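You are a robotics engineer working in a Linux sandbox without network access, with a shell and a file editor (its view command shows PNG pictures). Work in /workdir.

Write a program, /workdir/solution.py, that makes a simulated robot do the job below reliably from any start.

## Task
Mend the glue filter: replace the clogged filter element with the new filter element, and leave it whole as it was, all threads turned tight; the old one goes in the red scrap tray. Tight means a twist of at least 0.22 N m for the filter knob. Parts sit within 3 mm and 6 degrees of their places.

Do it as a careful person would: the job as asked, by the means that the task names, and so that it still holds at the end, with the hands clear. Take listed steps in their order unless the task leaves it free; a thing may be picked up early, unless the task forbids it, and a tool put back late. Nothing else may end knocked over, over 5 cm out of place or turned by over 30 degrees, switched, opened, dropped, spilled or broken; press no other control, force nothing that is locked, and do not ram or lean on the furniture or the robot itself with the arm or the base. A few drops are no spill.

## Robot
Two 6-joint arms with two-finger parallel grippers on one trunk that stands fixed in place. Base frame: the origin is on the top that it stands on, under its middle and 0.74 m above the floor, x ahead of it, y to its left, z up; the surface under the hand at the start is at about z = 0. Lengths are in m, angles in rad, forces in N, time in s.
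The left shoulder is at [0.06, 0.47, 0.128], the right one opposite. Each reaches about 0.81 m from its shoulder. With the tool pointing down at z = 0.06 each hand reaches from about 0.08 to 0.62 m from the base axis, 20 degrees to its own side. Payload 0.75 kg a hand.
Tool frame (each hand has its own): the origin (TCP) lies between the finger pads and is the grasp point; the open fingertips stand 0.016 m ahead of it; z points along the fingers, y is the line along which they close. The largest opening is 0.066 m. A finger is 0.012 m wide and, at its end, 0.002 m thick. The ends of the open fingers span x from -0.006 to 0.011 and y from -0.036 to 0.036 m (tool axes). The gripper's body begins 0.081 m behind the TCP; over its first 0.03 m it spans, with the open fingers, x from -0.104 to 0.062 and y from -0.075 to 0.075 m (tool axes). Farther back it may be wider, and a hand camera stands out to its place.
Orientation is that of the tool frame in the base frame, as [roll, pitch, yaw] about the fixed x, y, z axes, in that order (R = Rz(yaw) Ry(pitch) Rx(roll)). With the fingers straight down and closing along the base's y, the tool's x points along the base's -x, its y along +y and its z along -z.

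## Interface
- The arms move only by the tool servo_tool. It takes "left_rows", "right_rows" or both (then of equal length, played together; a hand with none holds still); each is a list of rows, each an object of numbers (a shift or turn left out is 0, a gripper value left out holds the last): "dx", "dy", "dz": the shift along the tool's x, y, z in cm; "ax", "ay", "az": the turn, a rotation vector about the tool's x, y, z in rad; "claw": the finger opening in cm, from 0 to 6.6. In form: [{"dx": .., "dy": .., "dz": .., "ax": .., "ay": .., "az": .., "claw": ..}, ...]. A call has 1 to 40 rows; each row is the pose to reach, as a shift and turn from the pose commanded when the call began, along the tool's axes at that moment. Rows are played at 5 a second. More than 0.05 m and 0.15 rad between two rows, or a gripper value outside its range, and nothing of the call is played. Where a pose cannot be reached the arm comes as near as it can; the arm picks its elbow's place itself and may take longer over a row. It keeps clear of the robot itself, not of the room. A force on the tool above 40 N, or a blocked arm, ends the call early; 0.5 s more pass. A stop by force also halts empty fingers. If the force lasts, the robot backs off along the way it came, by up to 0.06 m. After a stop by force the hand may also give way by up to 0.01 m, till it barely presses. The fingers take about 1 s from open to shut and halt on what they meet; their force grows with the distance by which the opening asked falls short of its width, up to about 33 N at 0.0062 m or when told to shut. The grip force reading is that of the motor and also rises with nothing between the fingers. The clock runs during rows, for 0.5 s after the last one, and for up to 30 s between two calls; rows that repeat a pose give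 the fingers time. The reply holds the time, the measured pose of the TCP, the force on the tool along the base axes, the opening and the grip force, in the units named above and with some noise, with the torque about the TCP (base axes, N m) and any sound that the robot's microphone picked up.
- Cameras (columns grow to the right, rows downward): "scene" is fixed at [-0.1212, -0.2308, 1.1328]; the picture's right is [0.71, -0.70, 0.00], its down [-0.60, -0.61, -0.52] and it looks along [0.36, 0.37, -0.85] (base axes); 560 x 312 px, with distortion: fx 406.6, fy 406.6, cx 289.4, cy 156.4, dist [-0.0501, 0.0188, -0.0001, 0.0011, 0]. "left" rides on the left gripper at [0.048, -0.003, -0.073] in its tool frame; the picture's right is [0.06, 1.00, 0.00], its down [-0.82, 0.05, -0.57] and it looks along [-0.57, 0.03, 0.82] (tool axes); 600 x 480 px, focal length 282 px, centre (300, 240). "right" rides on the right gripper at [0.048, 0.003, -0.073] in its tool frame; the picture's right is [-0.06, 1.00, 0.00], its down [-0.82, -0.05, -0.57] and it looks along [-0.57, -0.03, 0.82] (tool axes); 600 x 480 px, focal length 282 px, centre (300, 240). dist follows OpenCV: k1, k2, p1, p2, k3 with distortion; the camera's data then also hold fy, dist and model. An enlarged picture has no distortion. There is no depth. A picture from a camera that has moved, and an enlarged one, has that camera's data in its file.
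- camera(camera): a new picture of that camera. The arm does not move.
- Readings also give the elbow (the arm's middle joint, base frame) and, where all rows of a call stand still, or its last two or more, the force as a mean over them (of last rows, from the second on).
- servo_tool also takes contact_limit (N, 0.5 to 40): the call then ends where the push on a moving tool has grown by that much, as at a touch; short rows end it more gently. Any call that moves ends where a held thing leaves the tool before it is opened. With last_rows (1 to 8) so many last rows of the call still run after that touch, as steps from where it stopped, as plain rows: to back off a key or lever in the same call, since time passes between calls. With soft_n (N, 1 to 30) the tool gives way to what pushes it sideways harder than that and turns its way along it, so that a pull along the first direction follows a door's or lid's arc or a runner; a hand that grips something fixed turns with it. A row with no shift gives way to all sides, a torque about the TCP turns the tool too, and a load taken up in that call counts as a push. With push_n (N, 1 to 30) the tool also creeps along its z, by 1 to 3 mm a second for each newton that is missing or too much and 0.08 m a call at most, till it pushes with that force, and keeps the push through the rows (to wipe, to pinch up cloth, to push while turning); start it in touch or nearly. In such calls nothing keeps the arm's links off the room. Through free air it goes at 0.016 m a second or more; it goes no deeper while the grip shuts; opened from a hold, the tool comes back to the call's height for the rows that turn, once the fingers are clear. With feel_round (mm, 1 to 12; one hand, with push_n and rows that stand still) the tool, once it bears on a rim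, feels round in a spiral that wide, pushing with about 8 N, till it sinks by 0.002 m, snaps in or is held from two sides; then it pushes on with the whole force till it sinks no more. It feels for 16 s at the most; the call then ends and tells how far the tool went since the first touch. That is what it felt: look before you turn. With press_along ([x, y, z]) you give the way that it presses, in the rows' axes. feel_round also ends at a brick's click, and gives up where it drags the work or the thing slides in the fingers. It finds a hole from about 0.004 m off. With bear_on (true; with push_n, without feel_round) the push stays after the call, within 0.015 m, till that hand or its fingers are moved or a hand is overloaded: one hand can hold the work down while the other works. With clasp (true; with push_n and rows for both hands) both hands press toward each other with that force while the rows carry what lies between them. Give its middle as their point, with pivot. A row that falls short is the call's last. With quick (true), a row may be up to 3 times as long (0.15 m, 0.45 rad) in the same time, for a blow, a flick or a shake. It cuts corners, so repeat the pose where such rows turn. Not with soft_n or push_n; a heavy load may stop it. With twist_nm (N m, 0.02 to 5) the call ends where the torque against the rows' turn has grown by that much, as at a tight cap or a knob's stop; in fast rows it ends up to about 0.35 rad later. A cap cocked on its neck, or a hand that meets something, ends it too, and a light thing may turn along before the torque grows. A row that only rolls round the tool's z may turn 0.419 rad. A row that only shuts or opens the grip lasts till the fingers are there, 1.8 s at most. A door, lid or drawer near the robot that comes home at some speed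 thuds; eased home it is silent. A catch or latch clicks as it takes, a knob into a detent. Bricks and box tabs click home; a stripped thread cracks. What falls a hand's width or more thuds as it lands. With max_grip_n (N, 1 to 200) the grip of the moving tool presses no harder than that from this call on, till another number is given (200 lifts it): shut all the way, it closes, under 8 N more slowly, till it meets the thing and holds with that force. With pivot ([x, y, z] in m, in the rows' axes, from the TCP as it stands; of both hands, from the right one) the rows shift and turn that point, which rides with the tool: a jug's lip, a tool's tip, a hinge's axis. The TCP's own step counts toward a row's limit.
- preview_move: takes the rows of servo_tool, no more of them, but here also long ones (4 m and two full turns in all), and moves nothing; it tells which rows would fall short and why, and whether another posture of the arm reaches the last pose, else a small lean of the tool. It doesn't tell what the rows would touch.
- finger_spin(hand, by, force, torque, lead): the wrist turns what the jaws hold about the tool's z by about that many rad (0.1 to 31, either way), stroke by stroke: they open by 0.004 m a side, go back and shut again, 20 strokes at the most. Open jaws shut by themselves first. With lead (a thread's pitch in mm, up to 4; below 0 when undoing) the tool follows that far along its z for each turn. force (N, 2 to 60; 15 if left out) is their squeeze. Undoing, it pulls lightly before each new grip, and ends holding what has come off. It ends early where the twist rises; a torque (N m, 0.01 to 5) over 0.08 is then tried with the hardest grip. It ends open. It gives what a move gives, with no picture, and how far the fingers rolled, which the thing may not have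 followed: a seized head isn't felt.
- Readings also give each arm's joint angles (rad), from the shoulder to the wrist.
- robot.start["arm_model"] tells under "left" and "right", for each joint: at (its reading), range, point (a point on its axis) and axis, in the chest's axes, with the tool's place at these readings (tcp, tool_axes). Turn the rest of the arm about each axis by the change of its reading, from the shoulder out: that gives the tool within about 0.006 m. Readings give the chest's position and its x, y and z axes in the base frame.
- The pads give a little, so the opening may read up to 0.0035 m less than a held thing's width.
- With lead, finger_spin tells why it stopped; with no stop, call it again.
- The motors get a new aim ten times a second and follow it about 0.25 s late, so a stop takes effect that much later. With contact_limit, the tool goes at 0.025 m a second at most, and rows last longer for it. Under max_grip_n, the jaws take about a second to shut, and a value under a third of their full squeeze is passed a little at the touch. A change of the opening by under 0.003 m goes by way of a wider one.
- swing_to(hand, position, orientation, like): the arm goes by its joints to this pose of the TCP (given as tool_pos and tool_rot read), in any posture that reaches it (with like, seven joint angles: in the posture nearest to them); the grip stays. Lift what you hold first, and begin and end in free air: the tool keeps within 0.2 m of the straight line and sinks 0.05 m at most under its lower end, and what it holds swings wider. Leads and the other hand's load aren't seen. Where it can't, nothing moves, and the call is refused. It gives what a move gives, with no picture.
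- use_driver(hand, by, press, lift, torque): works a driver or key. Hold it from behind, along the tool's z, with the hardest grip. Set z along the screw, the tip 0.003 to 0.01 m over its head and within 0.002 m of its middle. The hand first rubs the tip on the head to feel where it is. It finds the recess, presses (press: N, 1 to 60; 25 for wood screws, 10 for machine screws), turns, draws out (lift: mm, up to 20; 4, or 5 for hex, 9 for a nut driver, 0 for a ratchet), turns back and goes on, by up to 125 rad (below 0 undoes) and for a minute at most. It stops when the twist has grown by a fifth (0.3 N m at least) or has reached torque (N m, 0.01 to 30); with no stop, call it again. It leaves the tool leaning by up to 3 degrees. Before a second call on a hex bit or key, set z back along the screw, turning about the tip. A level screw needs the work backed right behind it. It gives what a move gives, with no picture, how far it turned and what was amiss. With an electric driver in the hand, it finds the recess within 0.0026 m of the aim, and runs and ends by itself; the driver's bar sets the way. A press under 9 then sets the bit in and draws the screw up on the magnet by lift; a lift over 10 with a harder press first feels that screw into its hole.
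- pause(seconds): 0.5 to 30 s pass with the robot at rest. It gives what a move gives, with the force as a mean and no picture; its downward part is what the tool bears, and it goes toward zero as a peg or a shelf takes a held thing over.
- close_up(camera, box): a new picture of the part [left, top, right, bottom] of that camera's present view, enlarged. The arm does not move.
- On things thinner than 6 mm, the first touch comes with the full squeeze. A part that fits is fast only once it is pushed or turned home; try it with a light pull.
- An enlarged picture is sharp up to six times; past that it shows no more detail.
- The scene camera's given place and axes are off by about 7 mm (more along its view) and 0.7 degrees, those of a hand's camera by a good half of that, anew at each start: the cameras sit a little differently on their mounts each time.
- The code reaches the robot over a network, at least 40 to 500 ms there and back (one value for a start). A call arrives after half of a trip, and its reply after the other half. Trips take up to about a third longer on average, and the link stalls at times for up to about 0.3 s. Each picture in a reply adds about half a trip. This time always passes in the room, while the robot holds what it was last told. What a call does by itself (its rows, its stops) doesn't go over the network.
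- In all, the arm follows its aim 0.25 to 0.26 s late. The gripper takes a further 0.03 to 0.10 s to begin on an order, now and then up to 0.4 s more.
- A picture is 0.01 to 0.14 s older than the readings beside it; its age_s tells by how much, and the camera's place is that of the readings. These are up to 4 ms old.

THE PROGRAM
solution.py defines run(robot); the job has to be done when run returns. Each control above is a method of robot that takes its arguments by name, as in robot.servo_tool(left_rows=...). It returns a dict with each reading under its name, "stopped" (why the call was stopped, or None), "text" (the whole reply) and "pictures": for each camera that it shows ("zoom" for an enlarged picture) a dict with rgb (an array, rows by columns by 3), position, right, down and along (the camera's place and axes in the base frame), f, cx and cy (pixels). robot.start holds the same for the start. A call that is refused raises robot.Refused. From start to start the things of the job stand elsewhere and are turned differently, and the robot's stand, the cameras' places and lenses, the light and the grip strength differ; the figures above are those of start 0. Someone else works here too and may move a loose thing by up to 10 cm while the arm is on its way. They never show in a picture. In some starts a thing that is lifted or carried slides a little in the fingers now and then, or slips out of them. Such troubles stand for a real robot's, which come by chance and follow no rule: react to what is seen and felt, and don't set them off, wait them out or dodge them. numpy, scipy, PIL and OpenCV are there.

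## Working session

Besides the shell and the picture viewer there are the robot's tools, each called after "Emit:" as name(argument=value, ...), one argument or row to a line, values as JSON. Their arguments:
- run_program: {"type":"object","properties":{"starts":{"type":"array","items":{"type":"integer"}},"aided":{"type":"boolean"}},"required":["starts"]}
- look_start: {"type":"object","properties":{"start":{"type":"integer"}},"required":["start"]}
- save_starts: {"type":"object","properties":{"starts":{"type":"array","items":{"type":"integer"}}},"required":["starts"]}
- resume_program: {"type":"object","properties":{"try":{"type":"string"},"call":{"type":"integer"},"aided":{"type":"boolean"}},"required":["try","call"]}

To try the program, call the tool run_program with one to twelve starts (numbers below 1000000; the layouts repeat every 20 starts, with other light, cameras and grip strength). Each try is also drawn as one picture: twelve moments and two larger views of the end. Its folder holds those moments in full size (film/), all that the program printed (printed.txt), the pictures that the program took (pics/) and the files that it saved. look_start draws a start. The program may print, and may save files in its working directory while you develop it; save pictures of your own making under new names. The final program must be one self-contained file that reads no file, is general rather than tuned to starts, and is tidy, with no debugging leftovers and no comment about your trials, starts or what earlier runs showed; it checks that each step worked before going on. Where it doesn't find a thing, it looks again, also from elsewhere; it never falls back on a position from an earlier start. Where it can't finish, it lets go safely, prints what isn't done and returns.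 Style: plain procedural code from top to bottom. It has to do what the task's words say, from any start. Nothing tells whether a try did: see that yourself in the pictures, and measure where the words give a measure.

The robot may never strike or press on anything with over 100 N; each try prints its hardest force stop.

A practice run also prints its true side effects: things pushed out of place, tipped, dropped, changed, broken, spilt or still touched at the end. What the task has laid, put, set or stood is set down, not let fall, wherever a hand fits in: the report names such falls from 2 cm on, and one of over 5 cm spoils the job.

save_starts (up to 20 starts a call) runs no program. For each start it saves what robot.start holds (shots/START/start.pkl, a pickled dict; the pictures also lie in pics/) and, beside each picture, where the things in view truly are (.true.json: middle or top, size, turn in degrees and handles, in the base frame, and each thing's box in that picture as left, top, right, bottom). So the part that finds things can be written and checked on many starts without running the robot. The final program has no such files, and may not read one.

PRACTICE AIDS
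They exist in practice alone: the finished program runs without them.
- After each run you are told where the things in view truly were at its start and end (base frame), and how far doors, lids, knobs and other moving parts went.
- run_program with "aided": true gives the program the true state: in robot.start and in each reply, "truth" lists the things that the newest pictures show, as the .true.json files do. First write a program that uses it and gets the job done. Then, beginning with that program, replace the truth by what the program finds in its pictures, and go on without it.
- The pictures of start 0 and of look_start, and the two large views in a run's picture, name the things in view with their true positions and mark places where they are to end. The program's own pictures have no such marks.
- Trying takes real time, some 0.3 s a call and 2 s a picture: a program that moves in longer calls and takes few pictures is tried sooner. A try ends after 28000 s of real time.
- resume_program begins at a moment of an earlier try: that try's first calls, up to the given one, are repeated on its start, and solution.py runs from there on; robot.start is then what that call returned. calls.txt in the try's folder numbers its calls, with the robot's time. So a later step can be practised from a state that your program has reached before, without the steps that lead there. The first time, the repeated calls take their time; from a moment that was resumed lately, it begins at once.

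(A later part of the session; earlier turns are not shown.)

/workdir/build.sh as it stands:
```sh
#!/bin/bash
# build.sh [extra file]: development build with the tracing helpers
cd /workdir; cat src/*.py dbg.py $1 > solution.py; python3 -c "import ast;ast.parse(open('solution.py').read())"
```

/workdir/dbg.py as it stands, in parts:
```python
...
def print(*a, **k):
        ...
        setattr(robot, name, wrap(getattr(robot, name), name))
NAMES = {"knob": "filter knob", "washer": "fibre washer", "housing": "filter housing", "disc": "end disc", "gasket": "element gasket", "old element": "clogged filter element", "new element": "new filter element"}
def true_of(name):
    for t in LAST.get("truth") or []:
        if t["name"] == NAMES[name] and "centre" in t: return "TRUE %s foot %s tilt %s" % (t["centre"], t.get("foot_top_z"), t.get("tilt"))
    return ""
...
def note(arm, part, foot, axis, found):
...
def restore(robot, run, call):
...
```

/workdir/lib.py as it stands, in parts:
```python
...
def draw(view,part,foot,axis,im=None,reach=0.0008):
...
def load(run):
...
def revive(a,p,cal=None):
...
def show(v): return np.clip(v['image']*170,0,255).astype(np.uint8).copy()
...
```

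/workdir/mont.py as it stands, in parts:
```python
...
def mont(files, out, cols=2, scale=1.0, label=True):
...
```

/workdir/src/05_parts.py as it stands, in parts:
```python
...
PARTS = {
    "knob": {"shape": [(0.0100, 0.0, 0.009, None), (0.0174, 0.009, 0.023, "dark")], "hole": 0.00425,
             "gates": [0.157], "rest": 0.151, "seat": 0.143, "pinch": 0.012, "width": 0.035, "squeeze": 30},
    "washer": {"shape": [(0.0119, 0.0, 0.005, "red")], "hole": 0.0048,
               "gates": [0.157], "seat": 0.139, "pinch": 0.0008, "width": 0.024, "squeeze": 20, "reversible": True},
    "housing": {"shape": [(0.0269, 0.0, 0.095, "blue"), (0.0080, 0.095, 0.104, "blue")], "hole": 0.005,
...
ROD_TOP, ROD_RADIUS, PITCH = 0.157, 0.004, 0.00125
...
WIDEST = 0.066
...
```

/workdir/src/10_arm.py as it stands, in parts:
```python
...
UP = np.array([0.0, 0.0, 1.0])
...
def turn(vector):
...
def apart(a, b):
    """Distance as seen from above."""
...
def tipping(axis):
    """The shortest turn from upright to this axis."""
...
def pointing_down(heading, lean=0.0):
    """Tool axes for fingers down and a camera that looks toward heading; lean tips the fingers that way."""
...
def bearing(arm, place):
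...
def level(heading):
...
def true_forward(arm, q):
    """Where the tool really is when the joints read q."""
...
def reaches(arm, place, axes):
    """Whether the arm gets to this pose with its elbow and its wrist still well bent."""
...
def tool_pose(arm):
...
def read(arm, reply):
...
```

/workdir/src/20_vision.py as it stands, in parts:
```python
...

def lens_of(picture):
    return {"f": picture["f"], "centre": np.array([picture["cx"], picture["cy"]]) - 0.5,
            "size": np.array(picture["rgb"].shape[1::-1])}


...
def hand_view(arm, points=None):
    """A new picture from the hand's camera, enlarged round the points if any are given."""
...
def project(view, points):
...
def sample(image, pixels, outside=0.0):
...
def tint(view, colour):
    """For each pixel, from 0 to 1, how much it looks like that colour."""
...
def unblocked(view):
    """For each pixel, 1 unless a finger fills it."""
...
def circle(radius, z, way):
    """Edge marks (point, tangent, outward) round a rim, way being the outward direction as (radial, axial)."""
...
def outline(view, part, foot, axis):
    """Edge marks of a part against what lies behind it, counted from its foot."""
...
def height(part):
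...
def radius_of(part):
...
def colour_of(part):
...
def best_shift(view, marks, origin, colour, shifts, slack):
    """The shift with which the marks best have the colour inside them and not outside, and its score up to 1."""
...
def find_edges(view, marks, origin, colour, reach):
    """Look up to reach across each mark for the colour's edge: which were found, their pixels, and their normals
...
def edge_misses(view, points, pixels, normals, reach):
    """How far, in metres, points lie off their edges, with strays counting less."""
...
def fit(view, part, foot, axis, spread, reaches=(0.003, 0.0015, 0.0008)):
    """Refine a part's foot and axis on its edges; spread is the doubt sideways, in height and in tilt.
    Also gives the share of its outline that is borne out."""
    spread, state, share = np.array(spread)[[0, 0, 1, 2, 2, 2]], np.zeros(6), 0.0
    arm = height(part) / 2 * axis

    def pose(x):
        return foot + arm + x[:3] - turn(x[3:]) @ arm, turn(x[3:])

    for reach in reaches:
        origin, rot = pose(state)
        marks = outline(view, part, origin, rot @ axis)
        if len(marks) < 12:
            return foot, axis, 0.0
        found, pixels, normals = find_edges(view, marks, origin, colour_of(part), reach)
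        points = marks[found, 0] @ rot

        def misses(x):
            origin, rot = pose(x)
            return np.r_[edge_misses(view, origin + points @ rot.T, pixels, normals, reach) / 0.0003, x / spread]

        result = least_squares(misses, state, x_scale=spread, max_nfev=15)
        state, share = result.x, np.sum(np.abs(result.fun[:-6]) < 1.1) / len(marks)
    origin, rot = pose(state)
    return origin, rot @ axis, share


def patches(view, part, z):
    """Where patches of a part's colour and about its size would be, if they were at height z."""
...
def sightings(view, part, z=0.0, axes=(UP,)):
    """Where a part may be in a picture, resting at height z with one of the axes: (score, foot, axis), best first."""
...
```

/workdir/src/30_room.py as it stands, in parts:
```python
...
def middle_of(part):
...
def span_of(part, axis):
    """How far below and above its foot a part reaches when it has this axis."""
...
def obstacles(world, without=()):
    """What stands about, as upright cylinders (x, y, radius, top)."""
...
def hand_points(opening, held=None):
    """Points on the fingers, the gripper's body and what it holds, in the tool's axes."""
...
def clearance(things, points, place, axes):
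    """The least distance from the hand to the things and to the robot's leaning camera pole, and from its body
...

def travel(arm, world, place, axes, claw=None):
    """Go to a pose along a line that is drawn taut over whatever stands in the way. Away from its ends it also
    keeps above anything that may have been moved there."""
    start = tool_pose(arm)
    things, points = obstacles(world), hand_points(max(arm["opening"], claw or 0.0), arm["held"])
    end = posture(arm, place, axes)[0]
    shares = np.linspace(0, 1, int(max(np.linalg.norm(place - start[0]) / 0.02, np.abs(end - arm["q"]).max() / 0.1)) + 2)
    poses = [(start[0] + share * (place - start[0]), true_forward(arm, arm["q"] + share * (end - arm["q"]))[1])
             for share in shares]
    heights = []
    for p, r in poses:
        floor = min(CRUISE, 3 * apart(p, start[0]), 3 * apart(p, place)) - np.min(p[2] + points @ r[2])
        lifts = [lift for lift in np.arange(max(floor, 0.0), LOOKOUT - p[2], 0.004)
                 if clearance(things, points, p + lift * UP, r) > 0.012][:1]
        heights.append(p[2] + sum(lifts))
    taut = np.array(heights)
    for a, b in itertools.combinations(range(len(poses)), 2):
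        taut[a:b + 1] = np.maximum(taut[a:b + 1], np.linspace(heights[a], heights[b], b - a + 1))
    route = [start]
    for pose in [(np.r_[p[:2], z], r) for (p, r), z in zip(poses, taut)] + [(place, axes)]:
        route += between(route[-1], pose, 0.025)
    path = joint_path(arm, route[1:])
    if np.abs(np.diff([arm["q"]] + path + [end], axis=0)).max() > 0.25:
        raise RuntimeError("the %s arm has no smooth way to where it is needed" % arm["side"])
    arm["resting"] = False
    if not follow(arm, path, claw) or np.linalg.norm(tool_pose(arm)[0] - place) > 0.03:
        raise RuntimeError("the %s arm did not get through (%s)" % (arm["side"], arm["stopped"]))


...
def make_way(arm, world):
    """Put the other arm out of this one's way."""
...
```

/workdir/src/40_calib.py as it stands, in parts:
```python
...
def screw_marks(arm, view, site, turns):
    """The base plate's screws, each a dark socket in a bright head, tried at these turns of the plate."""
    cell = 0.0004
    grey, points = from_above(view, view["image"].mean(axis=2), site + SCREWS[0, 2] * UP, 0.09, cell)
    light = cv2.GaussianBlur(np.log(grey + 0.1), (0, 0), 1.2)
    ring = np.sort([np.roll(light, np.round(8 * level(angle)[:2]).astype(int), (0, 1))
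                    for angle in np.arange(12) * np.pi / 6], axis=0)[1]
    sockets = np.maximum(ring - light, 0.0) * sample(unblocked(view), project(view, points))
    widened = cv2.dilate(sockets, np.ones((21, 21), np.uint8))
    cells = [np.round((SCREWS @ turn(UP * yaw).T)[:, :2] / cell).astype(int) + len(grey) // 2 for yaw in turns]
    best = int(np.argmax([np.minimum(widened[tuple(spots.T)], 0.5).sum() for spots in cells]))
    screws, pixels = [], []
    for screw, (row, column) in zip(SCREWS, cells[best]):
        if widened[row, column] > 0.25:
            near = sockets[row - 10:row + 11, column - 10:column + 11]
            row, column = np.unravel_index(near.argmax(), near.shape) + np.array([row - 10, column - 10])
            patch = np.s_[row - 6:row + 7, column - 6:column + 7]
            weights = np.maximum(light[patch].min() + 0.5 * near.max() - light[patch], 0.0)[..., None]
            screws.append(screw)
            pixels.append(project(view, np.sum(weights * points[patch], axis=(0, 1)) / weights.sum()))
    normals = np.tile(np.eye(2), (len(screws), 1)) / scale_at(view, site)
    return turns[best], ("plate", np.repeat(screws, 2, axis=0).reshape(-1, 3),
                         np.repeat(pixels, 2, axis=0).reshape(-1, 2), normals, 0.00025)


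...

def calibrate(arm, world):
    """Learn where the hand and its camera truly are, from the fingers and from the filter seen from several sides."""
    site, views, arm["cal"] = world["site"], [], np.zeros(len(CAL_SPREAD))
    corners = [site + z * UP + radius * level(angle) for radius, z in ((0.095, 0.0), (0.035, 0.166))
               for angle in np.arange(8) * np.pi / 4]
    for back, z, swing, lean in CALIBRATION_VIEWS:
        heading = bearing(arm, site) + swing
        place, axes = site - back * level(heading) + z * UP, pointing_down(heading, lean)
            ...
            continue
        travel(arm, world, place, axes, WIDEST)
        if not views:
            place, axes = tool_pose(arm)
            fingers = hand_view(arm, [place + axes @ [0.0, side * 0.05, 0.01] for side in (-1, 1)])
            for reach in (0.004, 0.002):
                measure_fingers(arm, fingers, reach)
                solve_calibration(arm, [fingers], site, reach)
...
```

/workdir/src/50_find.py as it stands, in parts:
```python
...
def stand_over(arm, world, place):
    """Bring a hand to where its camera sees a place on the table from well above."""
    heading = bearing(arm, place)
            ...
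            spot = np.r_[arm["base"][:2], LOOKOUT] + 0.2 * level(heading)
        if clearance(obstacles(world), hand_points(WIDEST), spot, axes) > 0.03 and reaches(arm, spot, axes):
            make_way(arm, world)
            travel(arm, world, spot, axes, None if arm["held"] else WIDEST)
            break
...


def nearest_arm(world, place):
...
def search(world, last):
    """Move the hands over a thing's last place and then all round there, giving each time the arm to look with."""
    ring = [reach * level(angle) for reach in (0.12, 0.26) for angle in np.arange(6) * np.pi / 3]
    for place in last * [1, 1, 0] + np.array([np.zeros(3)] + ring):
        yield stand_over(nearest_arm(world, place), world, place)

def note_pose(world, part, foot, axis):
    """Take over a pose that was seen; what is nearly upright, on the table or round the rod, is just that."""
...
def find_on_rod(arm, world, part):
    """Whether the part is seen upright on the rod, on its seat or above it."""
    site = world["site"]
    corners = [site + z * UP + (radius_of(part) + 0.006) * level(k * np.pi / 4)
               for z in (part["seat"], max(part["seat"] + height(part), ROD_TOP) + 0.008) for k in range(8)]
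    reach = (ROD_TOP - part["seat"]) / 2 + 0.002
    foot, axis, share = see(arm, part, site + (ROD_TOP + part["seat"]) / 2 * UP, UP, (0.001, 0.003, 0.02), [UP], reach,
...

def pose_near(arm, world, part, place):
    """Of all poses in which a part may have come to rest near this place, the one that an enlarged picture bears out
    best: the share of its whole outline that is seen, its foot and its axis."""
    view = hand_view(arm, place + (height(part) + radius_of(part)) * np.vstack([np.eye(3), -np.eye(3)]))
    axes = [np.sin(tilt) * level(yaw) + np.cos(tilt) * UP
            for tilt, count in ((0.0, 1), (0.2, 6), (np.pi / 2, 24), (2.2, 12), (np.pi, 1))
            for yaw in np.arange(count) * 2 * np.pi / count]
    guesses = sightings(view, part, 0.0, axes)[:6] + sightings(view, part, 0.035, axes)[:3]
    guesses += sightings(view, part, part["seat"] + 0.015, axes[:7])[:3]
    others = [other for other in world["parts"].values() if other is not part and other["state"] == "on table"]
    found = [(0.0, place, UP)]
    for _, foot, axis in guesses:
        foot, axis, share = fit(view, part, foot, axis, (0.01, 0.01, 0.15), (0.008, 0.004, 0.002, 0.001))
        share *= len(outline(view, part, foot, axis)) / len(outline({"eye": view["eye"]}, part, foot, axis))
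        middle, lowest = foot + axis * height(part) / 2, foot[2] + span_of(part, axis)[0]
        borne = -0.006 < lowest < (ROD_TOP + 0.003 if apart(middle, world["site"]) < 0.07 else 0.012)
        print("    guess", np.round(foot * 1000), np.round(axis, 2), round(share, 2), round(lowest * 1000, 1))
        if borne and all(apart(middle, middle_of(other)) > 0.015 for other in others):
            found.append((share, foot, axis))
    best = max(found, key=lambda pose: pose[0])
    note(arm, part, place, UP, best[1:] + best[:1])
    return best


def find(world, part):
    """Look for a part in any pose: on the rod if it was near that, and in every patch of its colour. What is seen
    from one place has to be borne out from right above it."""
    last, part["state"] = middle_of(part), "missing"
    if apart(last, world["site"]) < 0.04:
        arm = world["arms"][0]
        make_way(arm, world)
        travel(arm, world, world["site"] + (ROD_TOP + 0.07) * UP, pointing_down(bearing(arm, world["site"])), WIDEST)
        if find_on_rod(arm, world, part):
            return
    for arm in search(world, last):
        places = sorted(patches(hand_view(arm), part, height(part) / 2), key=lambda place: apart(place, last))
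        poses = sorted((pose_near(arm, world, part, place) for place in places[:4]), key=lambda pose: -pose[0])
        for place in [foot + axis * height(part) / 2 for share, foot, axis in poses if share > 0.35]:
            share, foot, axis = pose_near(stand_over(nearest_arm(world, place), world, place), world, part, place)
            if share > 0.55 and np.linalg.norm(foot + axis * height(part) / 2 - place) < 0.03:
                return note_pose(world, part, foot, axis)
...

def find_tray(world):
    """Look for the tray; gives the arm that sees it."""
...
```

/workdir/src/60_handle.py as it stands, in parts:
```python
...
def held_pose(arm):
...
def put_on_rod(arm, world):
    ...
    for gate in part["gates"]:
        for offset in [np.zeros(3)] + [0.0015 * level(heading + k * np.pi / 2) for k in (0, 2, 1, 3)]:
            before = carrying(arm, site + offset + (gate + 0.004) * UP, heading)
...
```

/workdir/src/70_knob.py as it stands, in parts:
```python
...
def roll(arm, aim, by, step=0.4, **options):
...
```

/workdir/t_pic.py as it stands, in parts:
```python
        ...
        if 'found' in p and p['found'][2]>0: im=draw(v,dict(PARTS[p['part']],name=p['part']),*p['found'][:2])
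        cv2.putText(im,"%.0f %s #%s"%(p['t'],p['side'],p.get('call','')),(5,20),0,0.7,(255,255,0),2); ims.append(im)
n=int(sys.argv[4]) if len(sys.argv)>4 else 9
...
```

```bash
cd /workdir && python3 - <<'EOF'
from lib import *
import builtins, sys; print=builtins.print
d=load('032_start45'); arms={s:dict(a) for s,a in d['arms'].items()}
ims=[]
for p in d['pics']:
    if p.get('call') in (46,142,346,351) or 644<p['t']<654.45 and 'found' not in p or 680<p['t']<680.55 and 'found' not in p:
        v=revive(arms[p['side']],p); im=show(v)
        if 'found' in p and p['found'][2]>0: im=draw(v,dict(PARTS[p['part']],name=p['part']),*p['found'][:2])
        cv2.putText(im,"%.0f %s #%s"%(p['t'],p['side'],p.get('call','')),(5,20),0,0.7,(255,255,0),2); ims.append(im)
        print(p['t'],v['white'])
mont(ims[:9],'v/a.png',3,0.75); print(len(ims))
EOF
```

```text
114.3 [147. 137. 119.]
257.3 [147. 137. 119.]
650.8 [147. 137. 119.]
654.4 [147. 137. 119.]
680.4 [147. 137. 119.]
680.4 [147. 137. 119.]
689.5 [147. 137. 119.]
7
```

View /workdir/v/a.png

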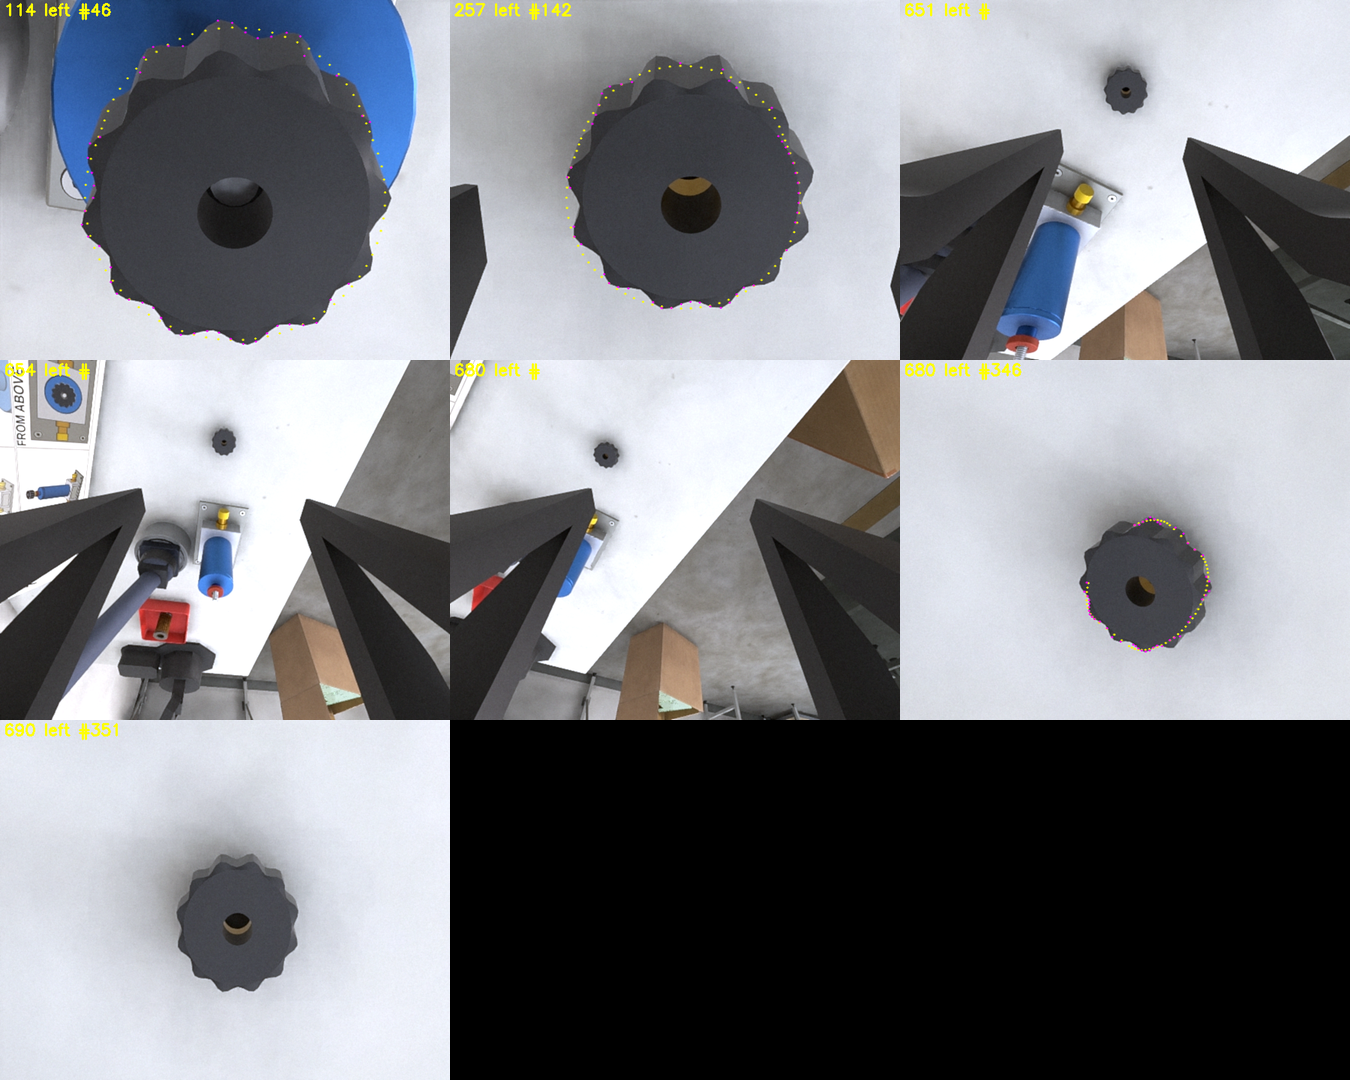

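```bash
cd /workdir && cat > t_white.py <<'EOF'
from lib import *
import builtins, sys; print=builtins.print
for run in sys.argv[1:]:
    d=load(run); arms={s:dict(a) for s,a in d['arms'].items()}
    for side in ('left','right'):
        out=[]
        for p in d['pics']:
            if p['side']==side and p['f']<300 or p['side']==side and p['t']<110:
                v=revive(arms[side],p)
                pts=np.array([d['site']+r*level(a) for r in (0.09,0.11,0.13) for a in np.arange(24)*np.pi/12])
                px=project(v,pts)[None]; c=sample(v['image'],px,np.nan)[0]; ok=(sample(unblocked(v),px)[0]>0.5)&np.isfinite(c[:,0])&((pts-v['eye'])@v['axes'][:,2]>0)
                if ok.sum()>10: out.append(np.median(c[ok],axis=0))
        out=np.array(out); print(run,side,arms[side]['white'],len(out),'first',np.round(out[0],2),'median',np.round(np.median(out,axis=0),2),'range',np.round(np.percentile(out.mean(1),[10,90]),2))
EOF
python3 t_white.py 032_start45 032_start25 032_start30 032_start35 032_start40 032_start28 032_start33 026_start9
```

```text
032_start45 left [147. 137. 119.] 37 first [1.14 1.17 1.21] median [1.27 1.28 1.32] range [0.53 1.47]
032_start45 right [200. 194. 176.] 11 first [1.01 1.   1.  ] median [0.92 0.91 0.92] range [0.78 1.  ]
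032_start25 left [177. 167. 153.] 20 first [0.83 0.83 0.83] median [0.88 0.89 0.89] range [0.8  0.98]
032_start25 right [178. 175. 165.] 11 first [0.87 0.87 0.87] median [0.82 0.82 0.82] range [0.63 0.9 ]
032_start30 left [149. 136. 123.] 22 first [0.95 0.95 0.95] median [0.93 0.92 0.93] range [0.86 0.96]
032_start30 right [140. 125. 110.] 11 first [0.98 0.98 0.99] median [1.   0.99 1.  ] range [0.97 1.06]
032_start35 left [213. 188. 166.] 21 first [0.85 0.85 0.85] median [0.92 0.92 0.92] range [0.83 0.99]
032_start35 right [165. 157. 142.] 11 first [0.88 0.87 0.88] median [0.92 0.92 0.91] range [0.87 0.97]
032_start40 left [172. 168. 159.] 21 first [0.91 0.91 0.9 ] median [0.95 0.95 0.95] range [0.79 1.  ]
032_start40 right [164. 162. 153.] 11 first [0.91 0.91 0.9 ] median [0.84 0.84 0.87] range [0.75 0.99]
032_start28 left [162. 166. 160.] 13 first [0.76 0.76 0.76] median [0.72 0.72 0.73] range [0.67 0.85]
032_start28 right [166. 162. 149.] 20 first [0.92 0.91 0.91] median [0.93 0.93 0.92] range [0.83 1.03]
032_start33 left [175. 167. 154.] 22 first [0.94 0.94 0.94] median [0.94 0.94 0.94] range [0.84 0.99]
032_start33 right [158. 160. 148.] 11 first [0.93 0.93 0.94] median [0.93 0.94 0.95] range [0.91 0.96]
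026_start9 left [140. 131. 116.] 22 first [1.14 1.17 1.2 ] median [1.14 1.17 1.2 ] range [1.01 1.24]
026_start9 right [132. 127. 115.] 9 first [1.23 1.26 1.28] median [1.17 1.19 1.19] range [0.93 1.26]
```

```bash
cd /workdir && python3 - <<'EOF'
def sub(f,a,b):
    s=open(f).read(); assert s.count(a)==1,(f,a,s.count(a)); open(f,'w').write(s.replace(a,b))
sub('src/20_vision.py','''def lens_of(picture):''','''def ring(middle, radius, count):
    return middle + radius * np.array([level(angle) for angle in np.arange(count) * 2 * np.pi / count])


def lens_of(picture):''')
sub('src/40_calib.py','''def calibrate(arm, world):''','''def balance_white(arm, site):
    """Take the camera's white from the bare table round the filter."""
    view = hand_view(arm)
    pixels = project(view, np.vstack([ring(site, radius, 36) for radius in (0.09, 0.11, 0.13)]))[None]
    colours = sample(view["image"], pixels)[sample(unblocked(view), pixels) > 0.5]
    arm["white"] = 1.05 * view["white"] * np.median(colours[colours.sum(axis=1) >= np.median(colours.sum(axis=1))], axis=0)
    print("white", view["white"], arm["white"])


def calibrate(arm, world):''')
sub('src/40_calib.py','''        if not views:
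            place, axes = tool_pose(arm)
''','''        if not views:
            balance_white(arm, site)
            place, axes = tool_pose(arm)
''')
sub('src/40_calib.py','''    corners = [site + z * UP + radius * level(angle) for radius, z in ((0.095, 0.0), (0.035, 0.166))
               for angle in np.arange(8) * np.pi / 4]
''','''    corners = np.vstack([ring(site, 0.095, 8), ring(site + 0.166 * UP, 0.035, 8)])
''')
sub('src/40_calib.py','''    ring = np.sort([np.roll(light, np.round(8 * level(angle)[:2]).astype(int), (0, 1))
                    for angle in np.arange(12) * np.pi / 6], axis=0)[1]
    sockets = np.maximum(ring - light, 0.0)''','''    head = np.sort([np.roll(light, np.round(shift[:2]).astype(int), (0, 1)) for shift in ring(0.0, 8, 12)], axis=0)[1]
    sockets = np.maximum(head - light, 0.0)''')
sub('src/30_room.py','''def travel(arm, world, place, axes, claw=None):''','''def track(arm, start, end, shares):
    """Points on the straight way between two places, or on an arc if that would pass close to the arm's base."""
    line = start + shares[:, None] * (end - start)
    radii = [apart(point, arm["base"]) for point in line]
    if min(radii) < min(radii[0], radii[-1], 0.2) - 0.02:
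        angles = bearing(arm, start) + shares * (bearing(arm, end) - bearing(arm, start))
        radii = radii[0] + shares * (radii[-1] - radii[0])
        line[:, :2] = arm["base"][:2] + radii[:, None] * np.column_stack([np.cos(angles), np.sin(angles)])
    return line


def travel(arm, world, place, axes, claw=None):''')
sub('src/30_room.py','''    poses = [(start[0] + share * (place - start[0]), true_forward(arm, arm["q"] + share * (end - arm["q"]))[1])
             for share in shares]
''','''    poses = [(p, true_forward(arm, arm["q"] + share * (end - arm["q"]))[1])
             for p, share in zip(track(arm, start[0], place, shares), shares)]
''')
sub('src/50_find.py','''    """Bring a hand to where its camera sees a place on the table from well above."""''','''    """Bring a hand to where its camera sees a place on the table from well above, without straying far ahead
    of the robot or behind it."""''')
sub('src/50_find.py','''        if clearance(obstacles(world), hand_points(WIDEST), spot, axes) > 0.03 and reaches(arm, spot, axes):
''','''        room = clearance(obstacles(world), hand_points(WIDEST), spot, axes)
        if room > 0.03 and abs(spot[0] - arm["base"][0]) < 0.24 and reaches(arm, spot, axes):
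''')
sub('src/50_find.py','''    ring = [reach * level(angle) for reach in (0.12, 0.26) for angle in np.arange(6) * np.pi / 3]
    for place in last * [1, 1, 0] + np.array([np.zeros(3)] + ring):
''','''    for place in np.vstack([last, ring(last, 0.12, 6), ring(last, 0.26, 6)]) * [1, 1, 0]:
''')
sub('src/50_find.py','''    corners = [site + z * UP + (radius_of(part) + 0.006) * level(k * np.pi / 4)
               for z in (part["seat"], max(part["seat"] + height(part), ROD_TOP) + 0.008) for k in range(8)]
''','''    corners = np.vstack([ring(site + z * UP, radius_of(part) + 0.006, 8)
                         for z in (part["seat"], max(part["seat"] + height(part), ROD_TOP) + 0.008)])
''')
s=open('src/50_find.py').read()
a=s.index('def pose_near('); b=s.index('def find_tray(')
s=s[:a]+'''def pose_near(arm, world, part, place):
    """Of all poses in which a part may have come to rest near this place, the one that an enlarged picture bears out
    best, standing being the likeliest: the share of its whole outline that is seen, its foot and its axis."""
    view = hand_view(arm, place + (height(part) + radius_of(part)) * np.vstack([np.eye(3), -np.eye(3)]))
    axes = [UP] + [axis for tilt, count in ((0.2, 6), (np.pi / 2, 24), (2.2, 12), (np.pi, 1))
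                   for axis in ring(np.cos(tilt) * UP, np.sin(tilt), count)]
    guesses = [(guess, (0.01, 0.001, 0.005), 0.15) for guess in sightings(view, part)[:2]]
    for z, choice, count in ((0.0, axes, 6), (0.035, axes, 3), (part["seat"] + 0.015, axes[:7], 3)):
        guesses += [(guess, (0.01, 0.01, 0.15), 0.0) for guess in sightings(view, part, z, choice)[:count]]
    others = [other for other in world["parts"].values() if other is not part and other["state"] == "on table"]
    found = [(0.0, 0.0, place, UP)]
    for (_, foot, axis), spread, odds in guesses:
        foot, axis, share = fit(view, part, foot, axis, spread, (0.008, 0.004, 0.002, 0.001))
        share *= len(outline(view, part, foot, axis)) / len(outline({"eye": view["eye"]}, part, foot, axis))
        middle, lowest = foot + axis * height(part) / 2, foot[2] + span_of(part, axis)[0]
        borne = -0.006 < lowest < (ROD_TOP + 0.003 if apart(middle, world["site"]) < 0.07 else 0.012)
        print("    guess", np.round(foot * 1000), np.round(axis, 2), round(share, 2), round(lowest * 1000, 1))
        if borne and all(apart(middle, middle_of(other)) > 0.015 for other in others):
            found.append((share + odds, share, foot, axis))
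    best = max(found, key=lambda pose: pose[0])[1:]
    note(arm, part, place, UP, best[1:] + best[:1])
    return best


def places_to_try(view, world, part, last):
    """The nearest patches of a part's colour that are on the table, not beyond its edge."""
    places = []
    for place in sorted(patches(view, part, height(part) / 2), key=lambda place: apart(place, last)):
        pixels = project(view, ring(place, radius_of(part) + height(part) / 2 + 0.02, 24))[None]
        known = min(apart(place, world["site"]), apart(place, world["tray"])) < 0.1
        if known or sample(tint(view, "table"), pixels).mean() > 0.3:
            places.append(place)
    return places[:4]


def find(world, part):
    """Look for a part in any pose: on the rod if it was near that, and in every patch of its colour. What is seen
    from one place has to be borne out from right above it."""
    last, part["state"] = middle_of(part), "missing"
    if apart(last, world["site"]) < 0.04:
        arm = world["arms"][0]
        make_way(arm, world)
        travel(arm, world, world["site"] + (ROD_TOP + 0.07) * UP, pointing_down(bearing(arm, world["site"])), WIDEST)
        if find_on_rod(arm, world, part):
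            return
    for arm in search(world, last):
        poses = [pose_near(arm, world, part, place) for place in places_to_try(hand_view(arm), world, part, last)]
        for share, foot, axis in sorted(poses, key=lambda pose: -pose[0]):
            place = foot + axis * height(part) / 2
            if share > 0.35:
                share, foot, axis = pose_near(stand_over(nearest_arm(world, place), world, place), world, part, place)
            if share > 0.5 and np.linalg.norm(foot + axis * height(part) / 2 - place) < 0.03:
                return note_pose(world, part, foot, axis)
    raise RuntimeError("the %s is nowhere to be seen" % part["name"])


'''+s[b:]
open('src/50_find.py','w').write(s)
sub('src/60_handle.py','''[np.zeros(3)] + [0.0015 * level(heading + k * np.pi / 2) for k in (0, 2, 1, 3)]''','''[np.zeros(3)] + [0.0015 * level(heading + k * np.pi / 2) for k in (0, 2, 1, 3)]''')
EOF
cat > t_near.py <<'EOF'
# re-run pose_near on saved zoom pictures of a missing part
from lib import *
import builtins, sys, lib; print=builtins.print
run,call=sys.argv[1],int(sys.argv[2]); gain=float(sys.argv[3])
class R0: start={}
d=load(run); w=restore(R0(),run,call); arms={a['side']:a for a in w['arms']}
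for a in arms.values(): a['white']=a['white']*(gain if a['side']=='left' else 1)
lib.note=lambda *a: None
for p in d['pics']:
    if p.get('state')=='missing' and (len(sys.argv)<5 or p['call']<int(sys.argv[4])):
        v=revive(arms[p['side']],p); lib.hand_view=lambda *a: v
        share,foot,axis=pose_near(arms[p['side']],w,w['parts'][p['part']],p['guess'][0])
        print(p['call'],p['side'],round(share,2),np.round(foot*1000),np.round(axis,2),'before',round(p['found'][2],2))
EOF
python3 t_near.py 032_start45 327 1.35 395
```

```text
332 left 0.49 [-130.  233.   -1.] [-0. -0.  1.] before 0.48
333 left 0.49 [33. 28. 36.] [ 1.   -0.01 -0.04] before 0.48
334 left 0.0 [ 147. -585.   12.] [0. 0. 1.] before 0.35
335 left 0.0 [ 266. -607.   12.] [0. 0. 1.] before 0.27
337 left 0.32 [-126.  233.    0.] [-0.  0.  1.] before 0.38
339 left 0.52 [62. 34. 37.] [-1.    0.02 -0.05] before 0.57
342 left 0.25 [-49. -11.  -0.] [-0. -0.  1.] before 0.26
343 left 0.44 [ 307. -406.   21.] [-0.94  0.02 -0.35] before 0.0
346 left 0.56 [ 83. 205.   0.] [ 0. -0.  1.] before 0.57
347 left 0.0 [ 114. -429.   12.] [0. 0. 1.] before 0.44
348 left 0.0 [ 140. -580.   12.] [0. 0. 1.] before 0.4
349 left 0.45 [ 159. -425.   23.] [-1.    0.05 -0.06] before 0.35
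351 left 0.44 [ 82. 204.  -1.] [0. 0. 1.] before 0.0
354 right 0.0 [ 127. -553.   17.] [0. 0. 1.] before 0.0
356 right 0.0 [ 138. -427.   19.] [0. 0. 1.] before 0.0
358 right 0.0 [ 138. -422.   21.] [0. 0. 1.] before 0.0
363 left 0.57 [ 82. 205.   0.] [0. 0. 1.] before 0.49
364 left 0.23 [-133.  222.   -0.] [-0.  0.  1.] before 0.31
365 left 0.49 [-380. -154.   30.] [ 0.36 -0.68 -0.64] before 0.4
366 left 0.46 [-380. -155.   29.] [ 0.32 -0.7  -0.64] before 0.44
368 left 0.47 [ 82. 204.  -1.] [0. 0. 1.] before 0.0
372 left 0.53 [34. 41. 51.] [ 1.   -0.01 -0.05] before 0.41
373 left 0.51 [-130.  232.   -1.] [-0. -0.  1.] before 0.48
374 left 0.41 [ 300. -362.   27.] [-0.84  0.01 -0.54] before 0.13
376 left 0.34 [-126.  233.    0.] [-0. -0.  1.] before 0.37
378 left 0.46 [29. 31. 37.] [ 1.   -0.02  0.08] before 0.44
381 left 0.26 [-49. -11.  -0.] [-0. -0.  1.] before 0.29
382 left 0.45 [ 306. -488.   19.] [-0.94  0.01 -0.34] before 0.0
383 left 0.39 [ 304. -397.   28.] [-0.94  0.01 -0.35] before 0.33
386 left 0.57 [ 83. 205.   0.] [ 0. -0.  1.] before 0.54
387 left 0.0 [ 138. -488.   12.] [0. 0. 1.] before 0.47
388 left 0.0 [ 143. -513.   12.] [0. 0. 1.] before 0.3
389 left 0.45 [ 159. -430.   21.] [-1.    0.05 -0.06] before 0.25
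391 left 0.49 [ 83. 204.  -1.] [-0.  0.  1.] before 0.48
394 right 0.0 [ 127. -554.   17.] [0. 0. 1.] before 0.0
```

```bash
cd /workdir && python3 - <<'EOF'
def sub(f,a,b):
    s=open(f).read(); assert s.count(a)==1,(f,a,s.count(a)); open(f,'w').write(s.replace(a,b))
sub('src/20_vision.py','''    arm = height(part) / 2 * axis

    def pose(x):
        return foot + arm + x[:3] - turn(x[3:]) @ arm, turn(x[3:])

    for reach in reaches:
''','''    half, rough = height(part) / 2 * axis, part.get("rough", 0.0003)

    def pose(x):
        return foot + half + x[:3] - turn(x[3:]) @ half, turn(x[3:])

    for reach in np.maximum(reaches, 2.6 * rough):
''')
sub('src/20_vision.py','pixels, normals, reach) / 0.0003, x / spread]','pixels, normals, reach) / rough, x / spread]')
sub('src/05_parts.py','"width": 0.035, "squeeze": 30}','"width": 0.035, "squeeze": 30, "rough": 0.0009}')
EOF
cat > t_knob.py <<'EOF'
from lib import *
import builtins, sys, lib; print=builtins.print
lib.note=lambda *a: None
for run in sys.argv[1:]:
    d=load(run); arms={s:dict(a) for s,a in d['arms'].items()}
    if run=='032_start45': arms['left']['white']=arms['left']['white']*1.35
    for p in d['pics']:
        if p.get('part')=='knob' and p['state']!='missing':
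            v=revive(arms[p['side']],p); k=dict(PARTS['knob'],name='knob'); foot,axis,share=p['found']
            sp=(0.002,0.002,0.05) if p['state']=='held' else (0.005,0.001,0.01)
            f2,a2,s2=fit(v,k,foot,p['guess'][1],sp)
            # reference: the hole in its top
            def hole(f,a):
                R=tipping(a); m=circle(0.00425,0.023,(-1,0))@R.T
                ok,px,n=find_edges(dict(v,tints={'dark':np.ones(v['image'].shape[:2],np.float32)}),m,f,'dark',0.0015)
                if ok.sum()<10: return np.full(2,np.nan)
                r=least_squares(lambda x: edge_misses(v,f+np.r_[x,0]+m[ok,0],px,n,0.001)/0.0003,[0,0],x_scale=0.001); return r.x*1000
            print(run[4:],p['call'],p['state'][:6],'share %.2f -> %.2f'%(share,s2),'hole off',np.round(hole(foot,axis),1),'->',np.round(hole(f2,a2),1),'z %.1f -> %.1f'%(foot[2]*1000,f2[2]*1000),'tilt',np.round(np.degrees(axis[:2]),1),np.round(np.degrees(a2[:2]),1), [t['foot_top_z'][0] for t in p['truth'] if t['name']=='filter knob' and 'foot_top_z' in t])
EOF
python3 t_knob.py 032_start45 032_start28 032_start33
```

```text
start45 46 on rod share 0.47 -> 0.83 hole off [ 0.  -0.1] -> [ 0.  -0.3] z 142.2 -> 142.2 tilt [0. 0.] [-0.  0.] [0.143]
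start45 133 held share 0.66 -> 1.00 hole off [0.5 0.4] -> [0.1 0.4] z 152.5 -> 153.4 tilt [-1.  -0.8] [-0.5 -0.4] [0.155]
start45 137 held share 0.78 -> 0.97 hole off [-0.1 -0.4] -> [-0.  -0.3] z 119.1 -> 119.7 tilt [0.3 1.1] [0.5 0.9] [0.121]
start45 142 on tab share 0.49 -> 0.95 hole off [0.9 0.6] -> [ 0.2 -0.4] z -3.4 -> -2.8 tilt [-0.2 -0.1] [-0.  0.] [0.0]
start28 50 on rod share 0.70 -> 0.81 hole off [0.1 0.5] -> [ 0. -0.] z 142.4 -> 142.5 tilt [ 0.1 -0. ] [ 0. -0.] [0.143]
start28 106 held share 0.76 -> 1.00 hole off [-0.2 -0.3] -> [ 0.  -0.2] z 151.7 -> 152.0 tilt [0.7 0.6] [0.4 0.1] [0.153]
start28 110 held share 0.78 -> 0.98 hole off [-0.4  0.6] -> [0.1 0.2] z 118.8 -> 119.1 tilt [ 1.5 -1.9] [-0.  -0.3] [0.12]
start28 115 on tab share 0.75 -> 1.00 hole off [0.1 0.4] -> [0.1 0.2] z -0.3 -> -0.6 tilt [ 0.  -0.1] [-0. -0.] [0.0]
start28 315 on tab share 0.69 -> 0.99 hole off [0.2 0.5] -> [0.  0.3] z -0.3 -> -0.6 tilt [ 0.1 -0.1] [ 0. -0.] [0.0]
start28 318 held share 0.78 -> 1.00 hole off [0.1 0.3] -> [-0.   0.3] z -0.0 -> -0.6 tilt [-0.3  0.1] [-0.2  0.2] [0.0]
start28 321 held share 0.83 -> 1.00 hole off [0.1 0.2] -> [0.1 0.4] z 175.5 -> 175.4 tilt [ 0.1 -0.5] [-0.2 -0.9] [0.176]
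start28 325 held share 0.83 -> 1.00 hole off [0.  0.2] -> [0.1 0.2] z 152.9 -> 152.9 tilt [0.7 0.3] [ 0.1 -0. ] [0.154]
start28 329 on rod share 0.74 -> 1.00 hole off [0.2 0.4] -> [0.2 0.3] z 150.2 -> 150.1 tilt [ 0.3 -0.4] [ 0. -0.] [0.151]
start28 331 on rod share 0.77 -> 0.83 hole off [-0.2  0.5] -> [-0.   0.2] z 150.3 -> 150.2 tilt [-0.  0.] [-0.  0.] [0.151]
start28 415 on rod share 0.71 -> 0.99 hole off [ 0.4 -0. ] -> [0.3 0.1] z 143.0 -> 142.9 tilt [ 0.2 -0.1] [ 0. -0.] [0.143]
start33 50 on rod share 0.73 -> 0.86 hole off [ 0.2 -0.4] -> [ 0.  -0.2] z 142.7 -> 142.6 tilt [-0.1 -0. ] [-0. -0.] [0.143]
start33 106 held share 0.81 -> 1.00 hole off [-0.2  0.1] -> [-0.1  0.2] z 157.2 -> 157.2 tilt [0.3 0.3] [ 0.2 -0.1] [0.158]
start33 110 held share 0.81 -> 1.00 hole off [ 0.5 -0. ] -> [ 0.2 -0. ] z 121.0 -> 120.9 tilt [-1.6  0.8] [-0.3  0.2] [0.122]
start33 115 on tab share 0.65 -> 0.96 hole off [-0.1 -0.4] -> [-0.1 -0.2] z -0.6 -> -0.9 tilt [-0.1  0. ] [ 0. -0.] [0.0]
start33 293 on tab share 0.68 -> 0.90 hole off [ 0.1 -0.5] -> [ 0.1 -0.2] z -0.1 -> -0.4 tilt [-0. -0.] [-0. -0.] [0.0]
start33 297 held share 0.71 -> 0.98 hole off [0.5 0.1] -> [ 0.3 -0.1] z -1.1 -> -1.0 tilt [-0.6 -0.6] [-0.1 -0.3] [0.0]
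start33 300 held share 0.72 -> 1.00 hole off [ 0.7 -0.1] -> [ 0.4 -0.2] z 166.2 -> 166.5 tilt [-0.7 -0.6] [-0.2 -0.4] [0.167]
start33 305 held share 0.79 -> 1.00 hole off [ 0.7 -0.3] -> [ 0.5 -0.1] z 153.6 -> 153.9 tilt [-0.7  0.1] [-0.3 -0.3] [0.154]
start33 309 on rod share 0.70 -> 0.97 hole off [-0.  -0.4] -> [ 0.1 -0.3] z 151.3 -> 150.9 tilt [ 0.2 -0.2] [-0. -0.] [0.151]
start33 311 on rod share 0.70 -> 0.70 hole off [ 0.2 -0.2] -> [ 0.4 -0.4] z 150.8 -> 150.6 tilt [-0.  -0.1] [ 0. -0.] [0.151]
start33 382 on rod share 0.71 -> 1.00 hole off [-0.3  0.2] -> [-0.2  0.1] z 143.4 -> 143.0 tilt [-0.2 -0.4] [-0. -0.] [0.143]
```

```bash
cd /workdir && python3 - <<'EOF'
def sub(f,a,b):
    s=open(f).read(); assert s.count(a)==1,(f,a,s.count(a)); open(f,'w').write(s.replace(a,b))
sub('src/50_find.py','''        share *= len(outline(view, part, foot, axis)) / len(outline({"eye": view["eye"]}, part, foot, axis))
''','''        marks = outline(view, part, foot, axis)
        share *= len(marks) / len(outline({"eye": view["eye"]}, part, foot, axis))
        share = min(share, best_shift(view, marks, foot, colour_of(part), np.zeros((1, 3)), 0.003)[0])
''')
EOF
python3 t_near.py 032_start45 327 1.35 425 | awk '$3>0.25'; python3 t_near.py 032_start32 248 1 2>&1 | tail -3;  ls runs/032_start32/state* runs/028_start5 runs/029_start5
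```

```text
332 left 0.56 [-151.  235.   12.] [ 0.76 -0.65  0.01] before 0.48
333 left 0.66 [33. 57. 65.] [ 0.98 -0.12 -0.14] before 0.48
337 left 0.37 [-126.  233.    0.] [-0. -0.  1.] before 0.38
339 left 0.61 [30. 21. 16.] [ 1.   -0.01  0.05] before 0.57
342 left 0.41 [-49. -11.   0.] [0. 0. 1.] before 0.26
343 left 0.44 [ 306. -408.   23.] [-0.94  0.04 -0.34] before 0.0
346 left 0.99 [ 83. 205.  -0.] [0. 0. 1.] before 0.57
349 left 0.34 [ 133. -417.    0.] [-0.  0.  1.] before 0.35
351 left 0.97 [ 82. 204.  -0.] [0. 0. 1.] before 0.0
363 left 0.97 [ 82. 205.  -0.] [0. 0. 1.] before 0.49
364 left 0.62 [-118.  210.   15.] [-0.84  0.54  0.03] before 0.31
365 left 0.57 [-391. -168.   18.] [ 0.89 -0.46  0.04] before 0.4
366 left 0.62 [-392. -169.   15.] [ 0.89 -0.45  0.05] before 0.44
368 left 0.96 [ 83. 204.  -0.] [0. 0. 1.] before 0.0
372 left 0.59 [34. 39. 52.] [ 1.   -0.02 -0.06] before 0.41
373 left 0.56 [-151.  234.   12.] [ 0.76 -0.65  0.01] before 0.48
374 left 0.4 [ 300. -363.   26.] [-0.84  0.01 -0.55] before 0.13
376 left 0.4 [-126.  233.    0.] [-0.  0.  1.] before 0.37
378 left 0.63 [63. 17. 14.] [-1.    0.01 -0.05] before 0.44
381 left 0.39 [-49. -11.   0.] [0. 0. 1.] before 0.29
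382 left 0.4 [ 304. -491.   24.] [-0.94  0.02 -0.34] before 0.0
383 left 0.4 [ 305. -394.   29.] [-0.93 -0.04 -0.35] before 0.33
386 left 0.99 [ 83. 205.  -0.] [0. 0. 1.] before 0.54
389 left 0.57 [ 126. -419.   23.] [ 0.99 -0.12  0.04] before 0.25
391 left 0.97 [ 83. 204.  -0.] [0. 0. 1.] before 0.48
398 left 0.54 [-121.  209.   17.] [-0.71  0.7  -0.04] before 0.36
399 left 0.58 [-391. -170.   16.] [ 0.89 -0.46  0.03] before 0.42
400 left 0.62 [-390. -168.   15.] [ 0.89 -0.45  0.05] before 0.43
408 left 0.62 [33. 58. 63.] [ 0.98 -0.13 -0.16] before 0.42
409 left 0.56 [-150.  235.   12.] [ 0.77 -0.64  0.  ] before 0.48
413 left 0.38 [-126.  233.    0.] [-0.  0.  1.] before 0.43
419 left 0.63 [31. 21. 15.] [ 1.   -0.01  0.05] before 0.56
422 left 0.98 [ 83. 205.  -0.] [0. 0. 1.] before 0.51
423 left 0.48 [-9. -5. 30.] [ 0.35  0.76 -0.55] before 0.37
424 left 0.42 [-49. -10.   0.] [0. 0. 1.] before 0.33
                   ~~~~~~~^^^^^^^^^^^^^^^
  File "<string>", line 1726, in restore
FileNotFoundError: [Errno 2] No such file or directory: '/workdir/runs/032_start32/state_248.pkl'
runs/032_start32/state_111.pkl
runs/032_start32/state_124.pkl
runs/032_start32/state_137.pkl
runs/032_start32/state_150.pkl
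runs/032_start32/state_163.pkl
runs/032_start32/state_178.pkl
runs/032_start32/state_202.pkl
runs/032_start32/state_221.pkl
runs/032_start32/state_244.pkl
runs/032_start32/state_289.pkl
runs/032_start32/state_308.pkl
runs/032_start32/state_325.pkl
runs/032_start32/state_395.pkl
runs/032_start32/state_398.pkl
runs/032_start32/state_48.pkl

runs/028_start5:
calls.txt
film
film.png
log.txt
pics
printed.txt
solution.py

runs/029_start5:
calls.txt
film
film.png
log.txt
pics
printed.txt
solution.py
state_163.pkl
trace.pkl
```

```bash
cd /workdir && python3 - <<'EOF'
def sub(f,a,b):
    s=open(f).read(); assert s.count(a)==1,(f,a,s.count(a)); open(f,'w').write(s.replace(a,b))
sub('src/50_find.py','''            if share > 0.5 and np.linalg.norm(foot''','''            if share > enough and np.linalg.norm(foot''')
sub('src/50_find.py','''            if share > 0.35:
''','''            if share > 0.7 * enough:
''')
sub('src/50_find.py','''    from one place has to be borne out from right above it."""
    last, part["state"] = middle_of(part), "missing"
''','''    from one place has to be borne out from right above it, the more so if it is dark like the robot."""
    last, part["state"] = middle_of(part), "missing"
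    enough = 0.75 if colour_of(part) == "dark" else 0.5
''')
EOF
cat > e7.py <<'EOF'

# development only: lets the housing go at a random moment of a carry
_play, _grip, DROP = play, grip, {"left": None, "budget": {}}
def grip(arm, part):
    _grip(arm, part)
    key = (part["name"], part["state"], sum(p["state"] == "in tray" for p in DROP["parts"].values()))
    if part["name"] in DROPPED and key not in DROP["budget"]:
        DROP["budget"][key] = 1; DROP["left"] = int(DROP["rng"].integers(14, 42) if key[2] == 0 else DROP["rng"].integers(10, 32))
def play(arm, aims, claw=None, **options):
    if arm["held"] is not None and DROP["left"] is not None:
        if len(aims) < DROP["left"]:
            DROP["left"] -= len(aims)
        else:
            n, DROP["left"] = max(DROP["left"], 1), None
            _play(arm, aims[:n], claw, **options)
            print("The test drops it from", np.round(held_pose(arm)[0], 3))
            _play(arm, [arm["aim"]], 0.066); _play(arm, [arm["aim"]], 0.0)
            arm["stopped"] = "test drop"
            return False
    return _play(arm, aims, claw, **options)
_make_world = make_world
def make_world(robot):
    w = _make_world(robot); DROP["parts"] = w["parts"]
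    DROP["rng"] = np.random.default_rng(int(robot.start["pictures"]["scene"]["rgb"].sum()))
    return w
DROPPED = ["housing"]
EOF
./build.sh e7.py
```

```text
(no output)
```

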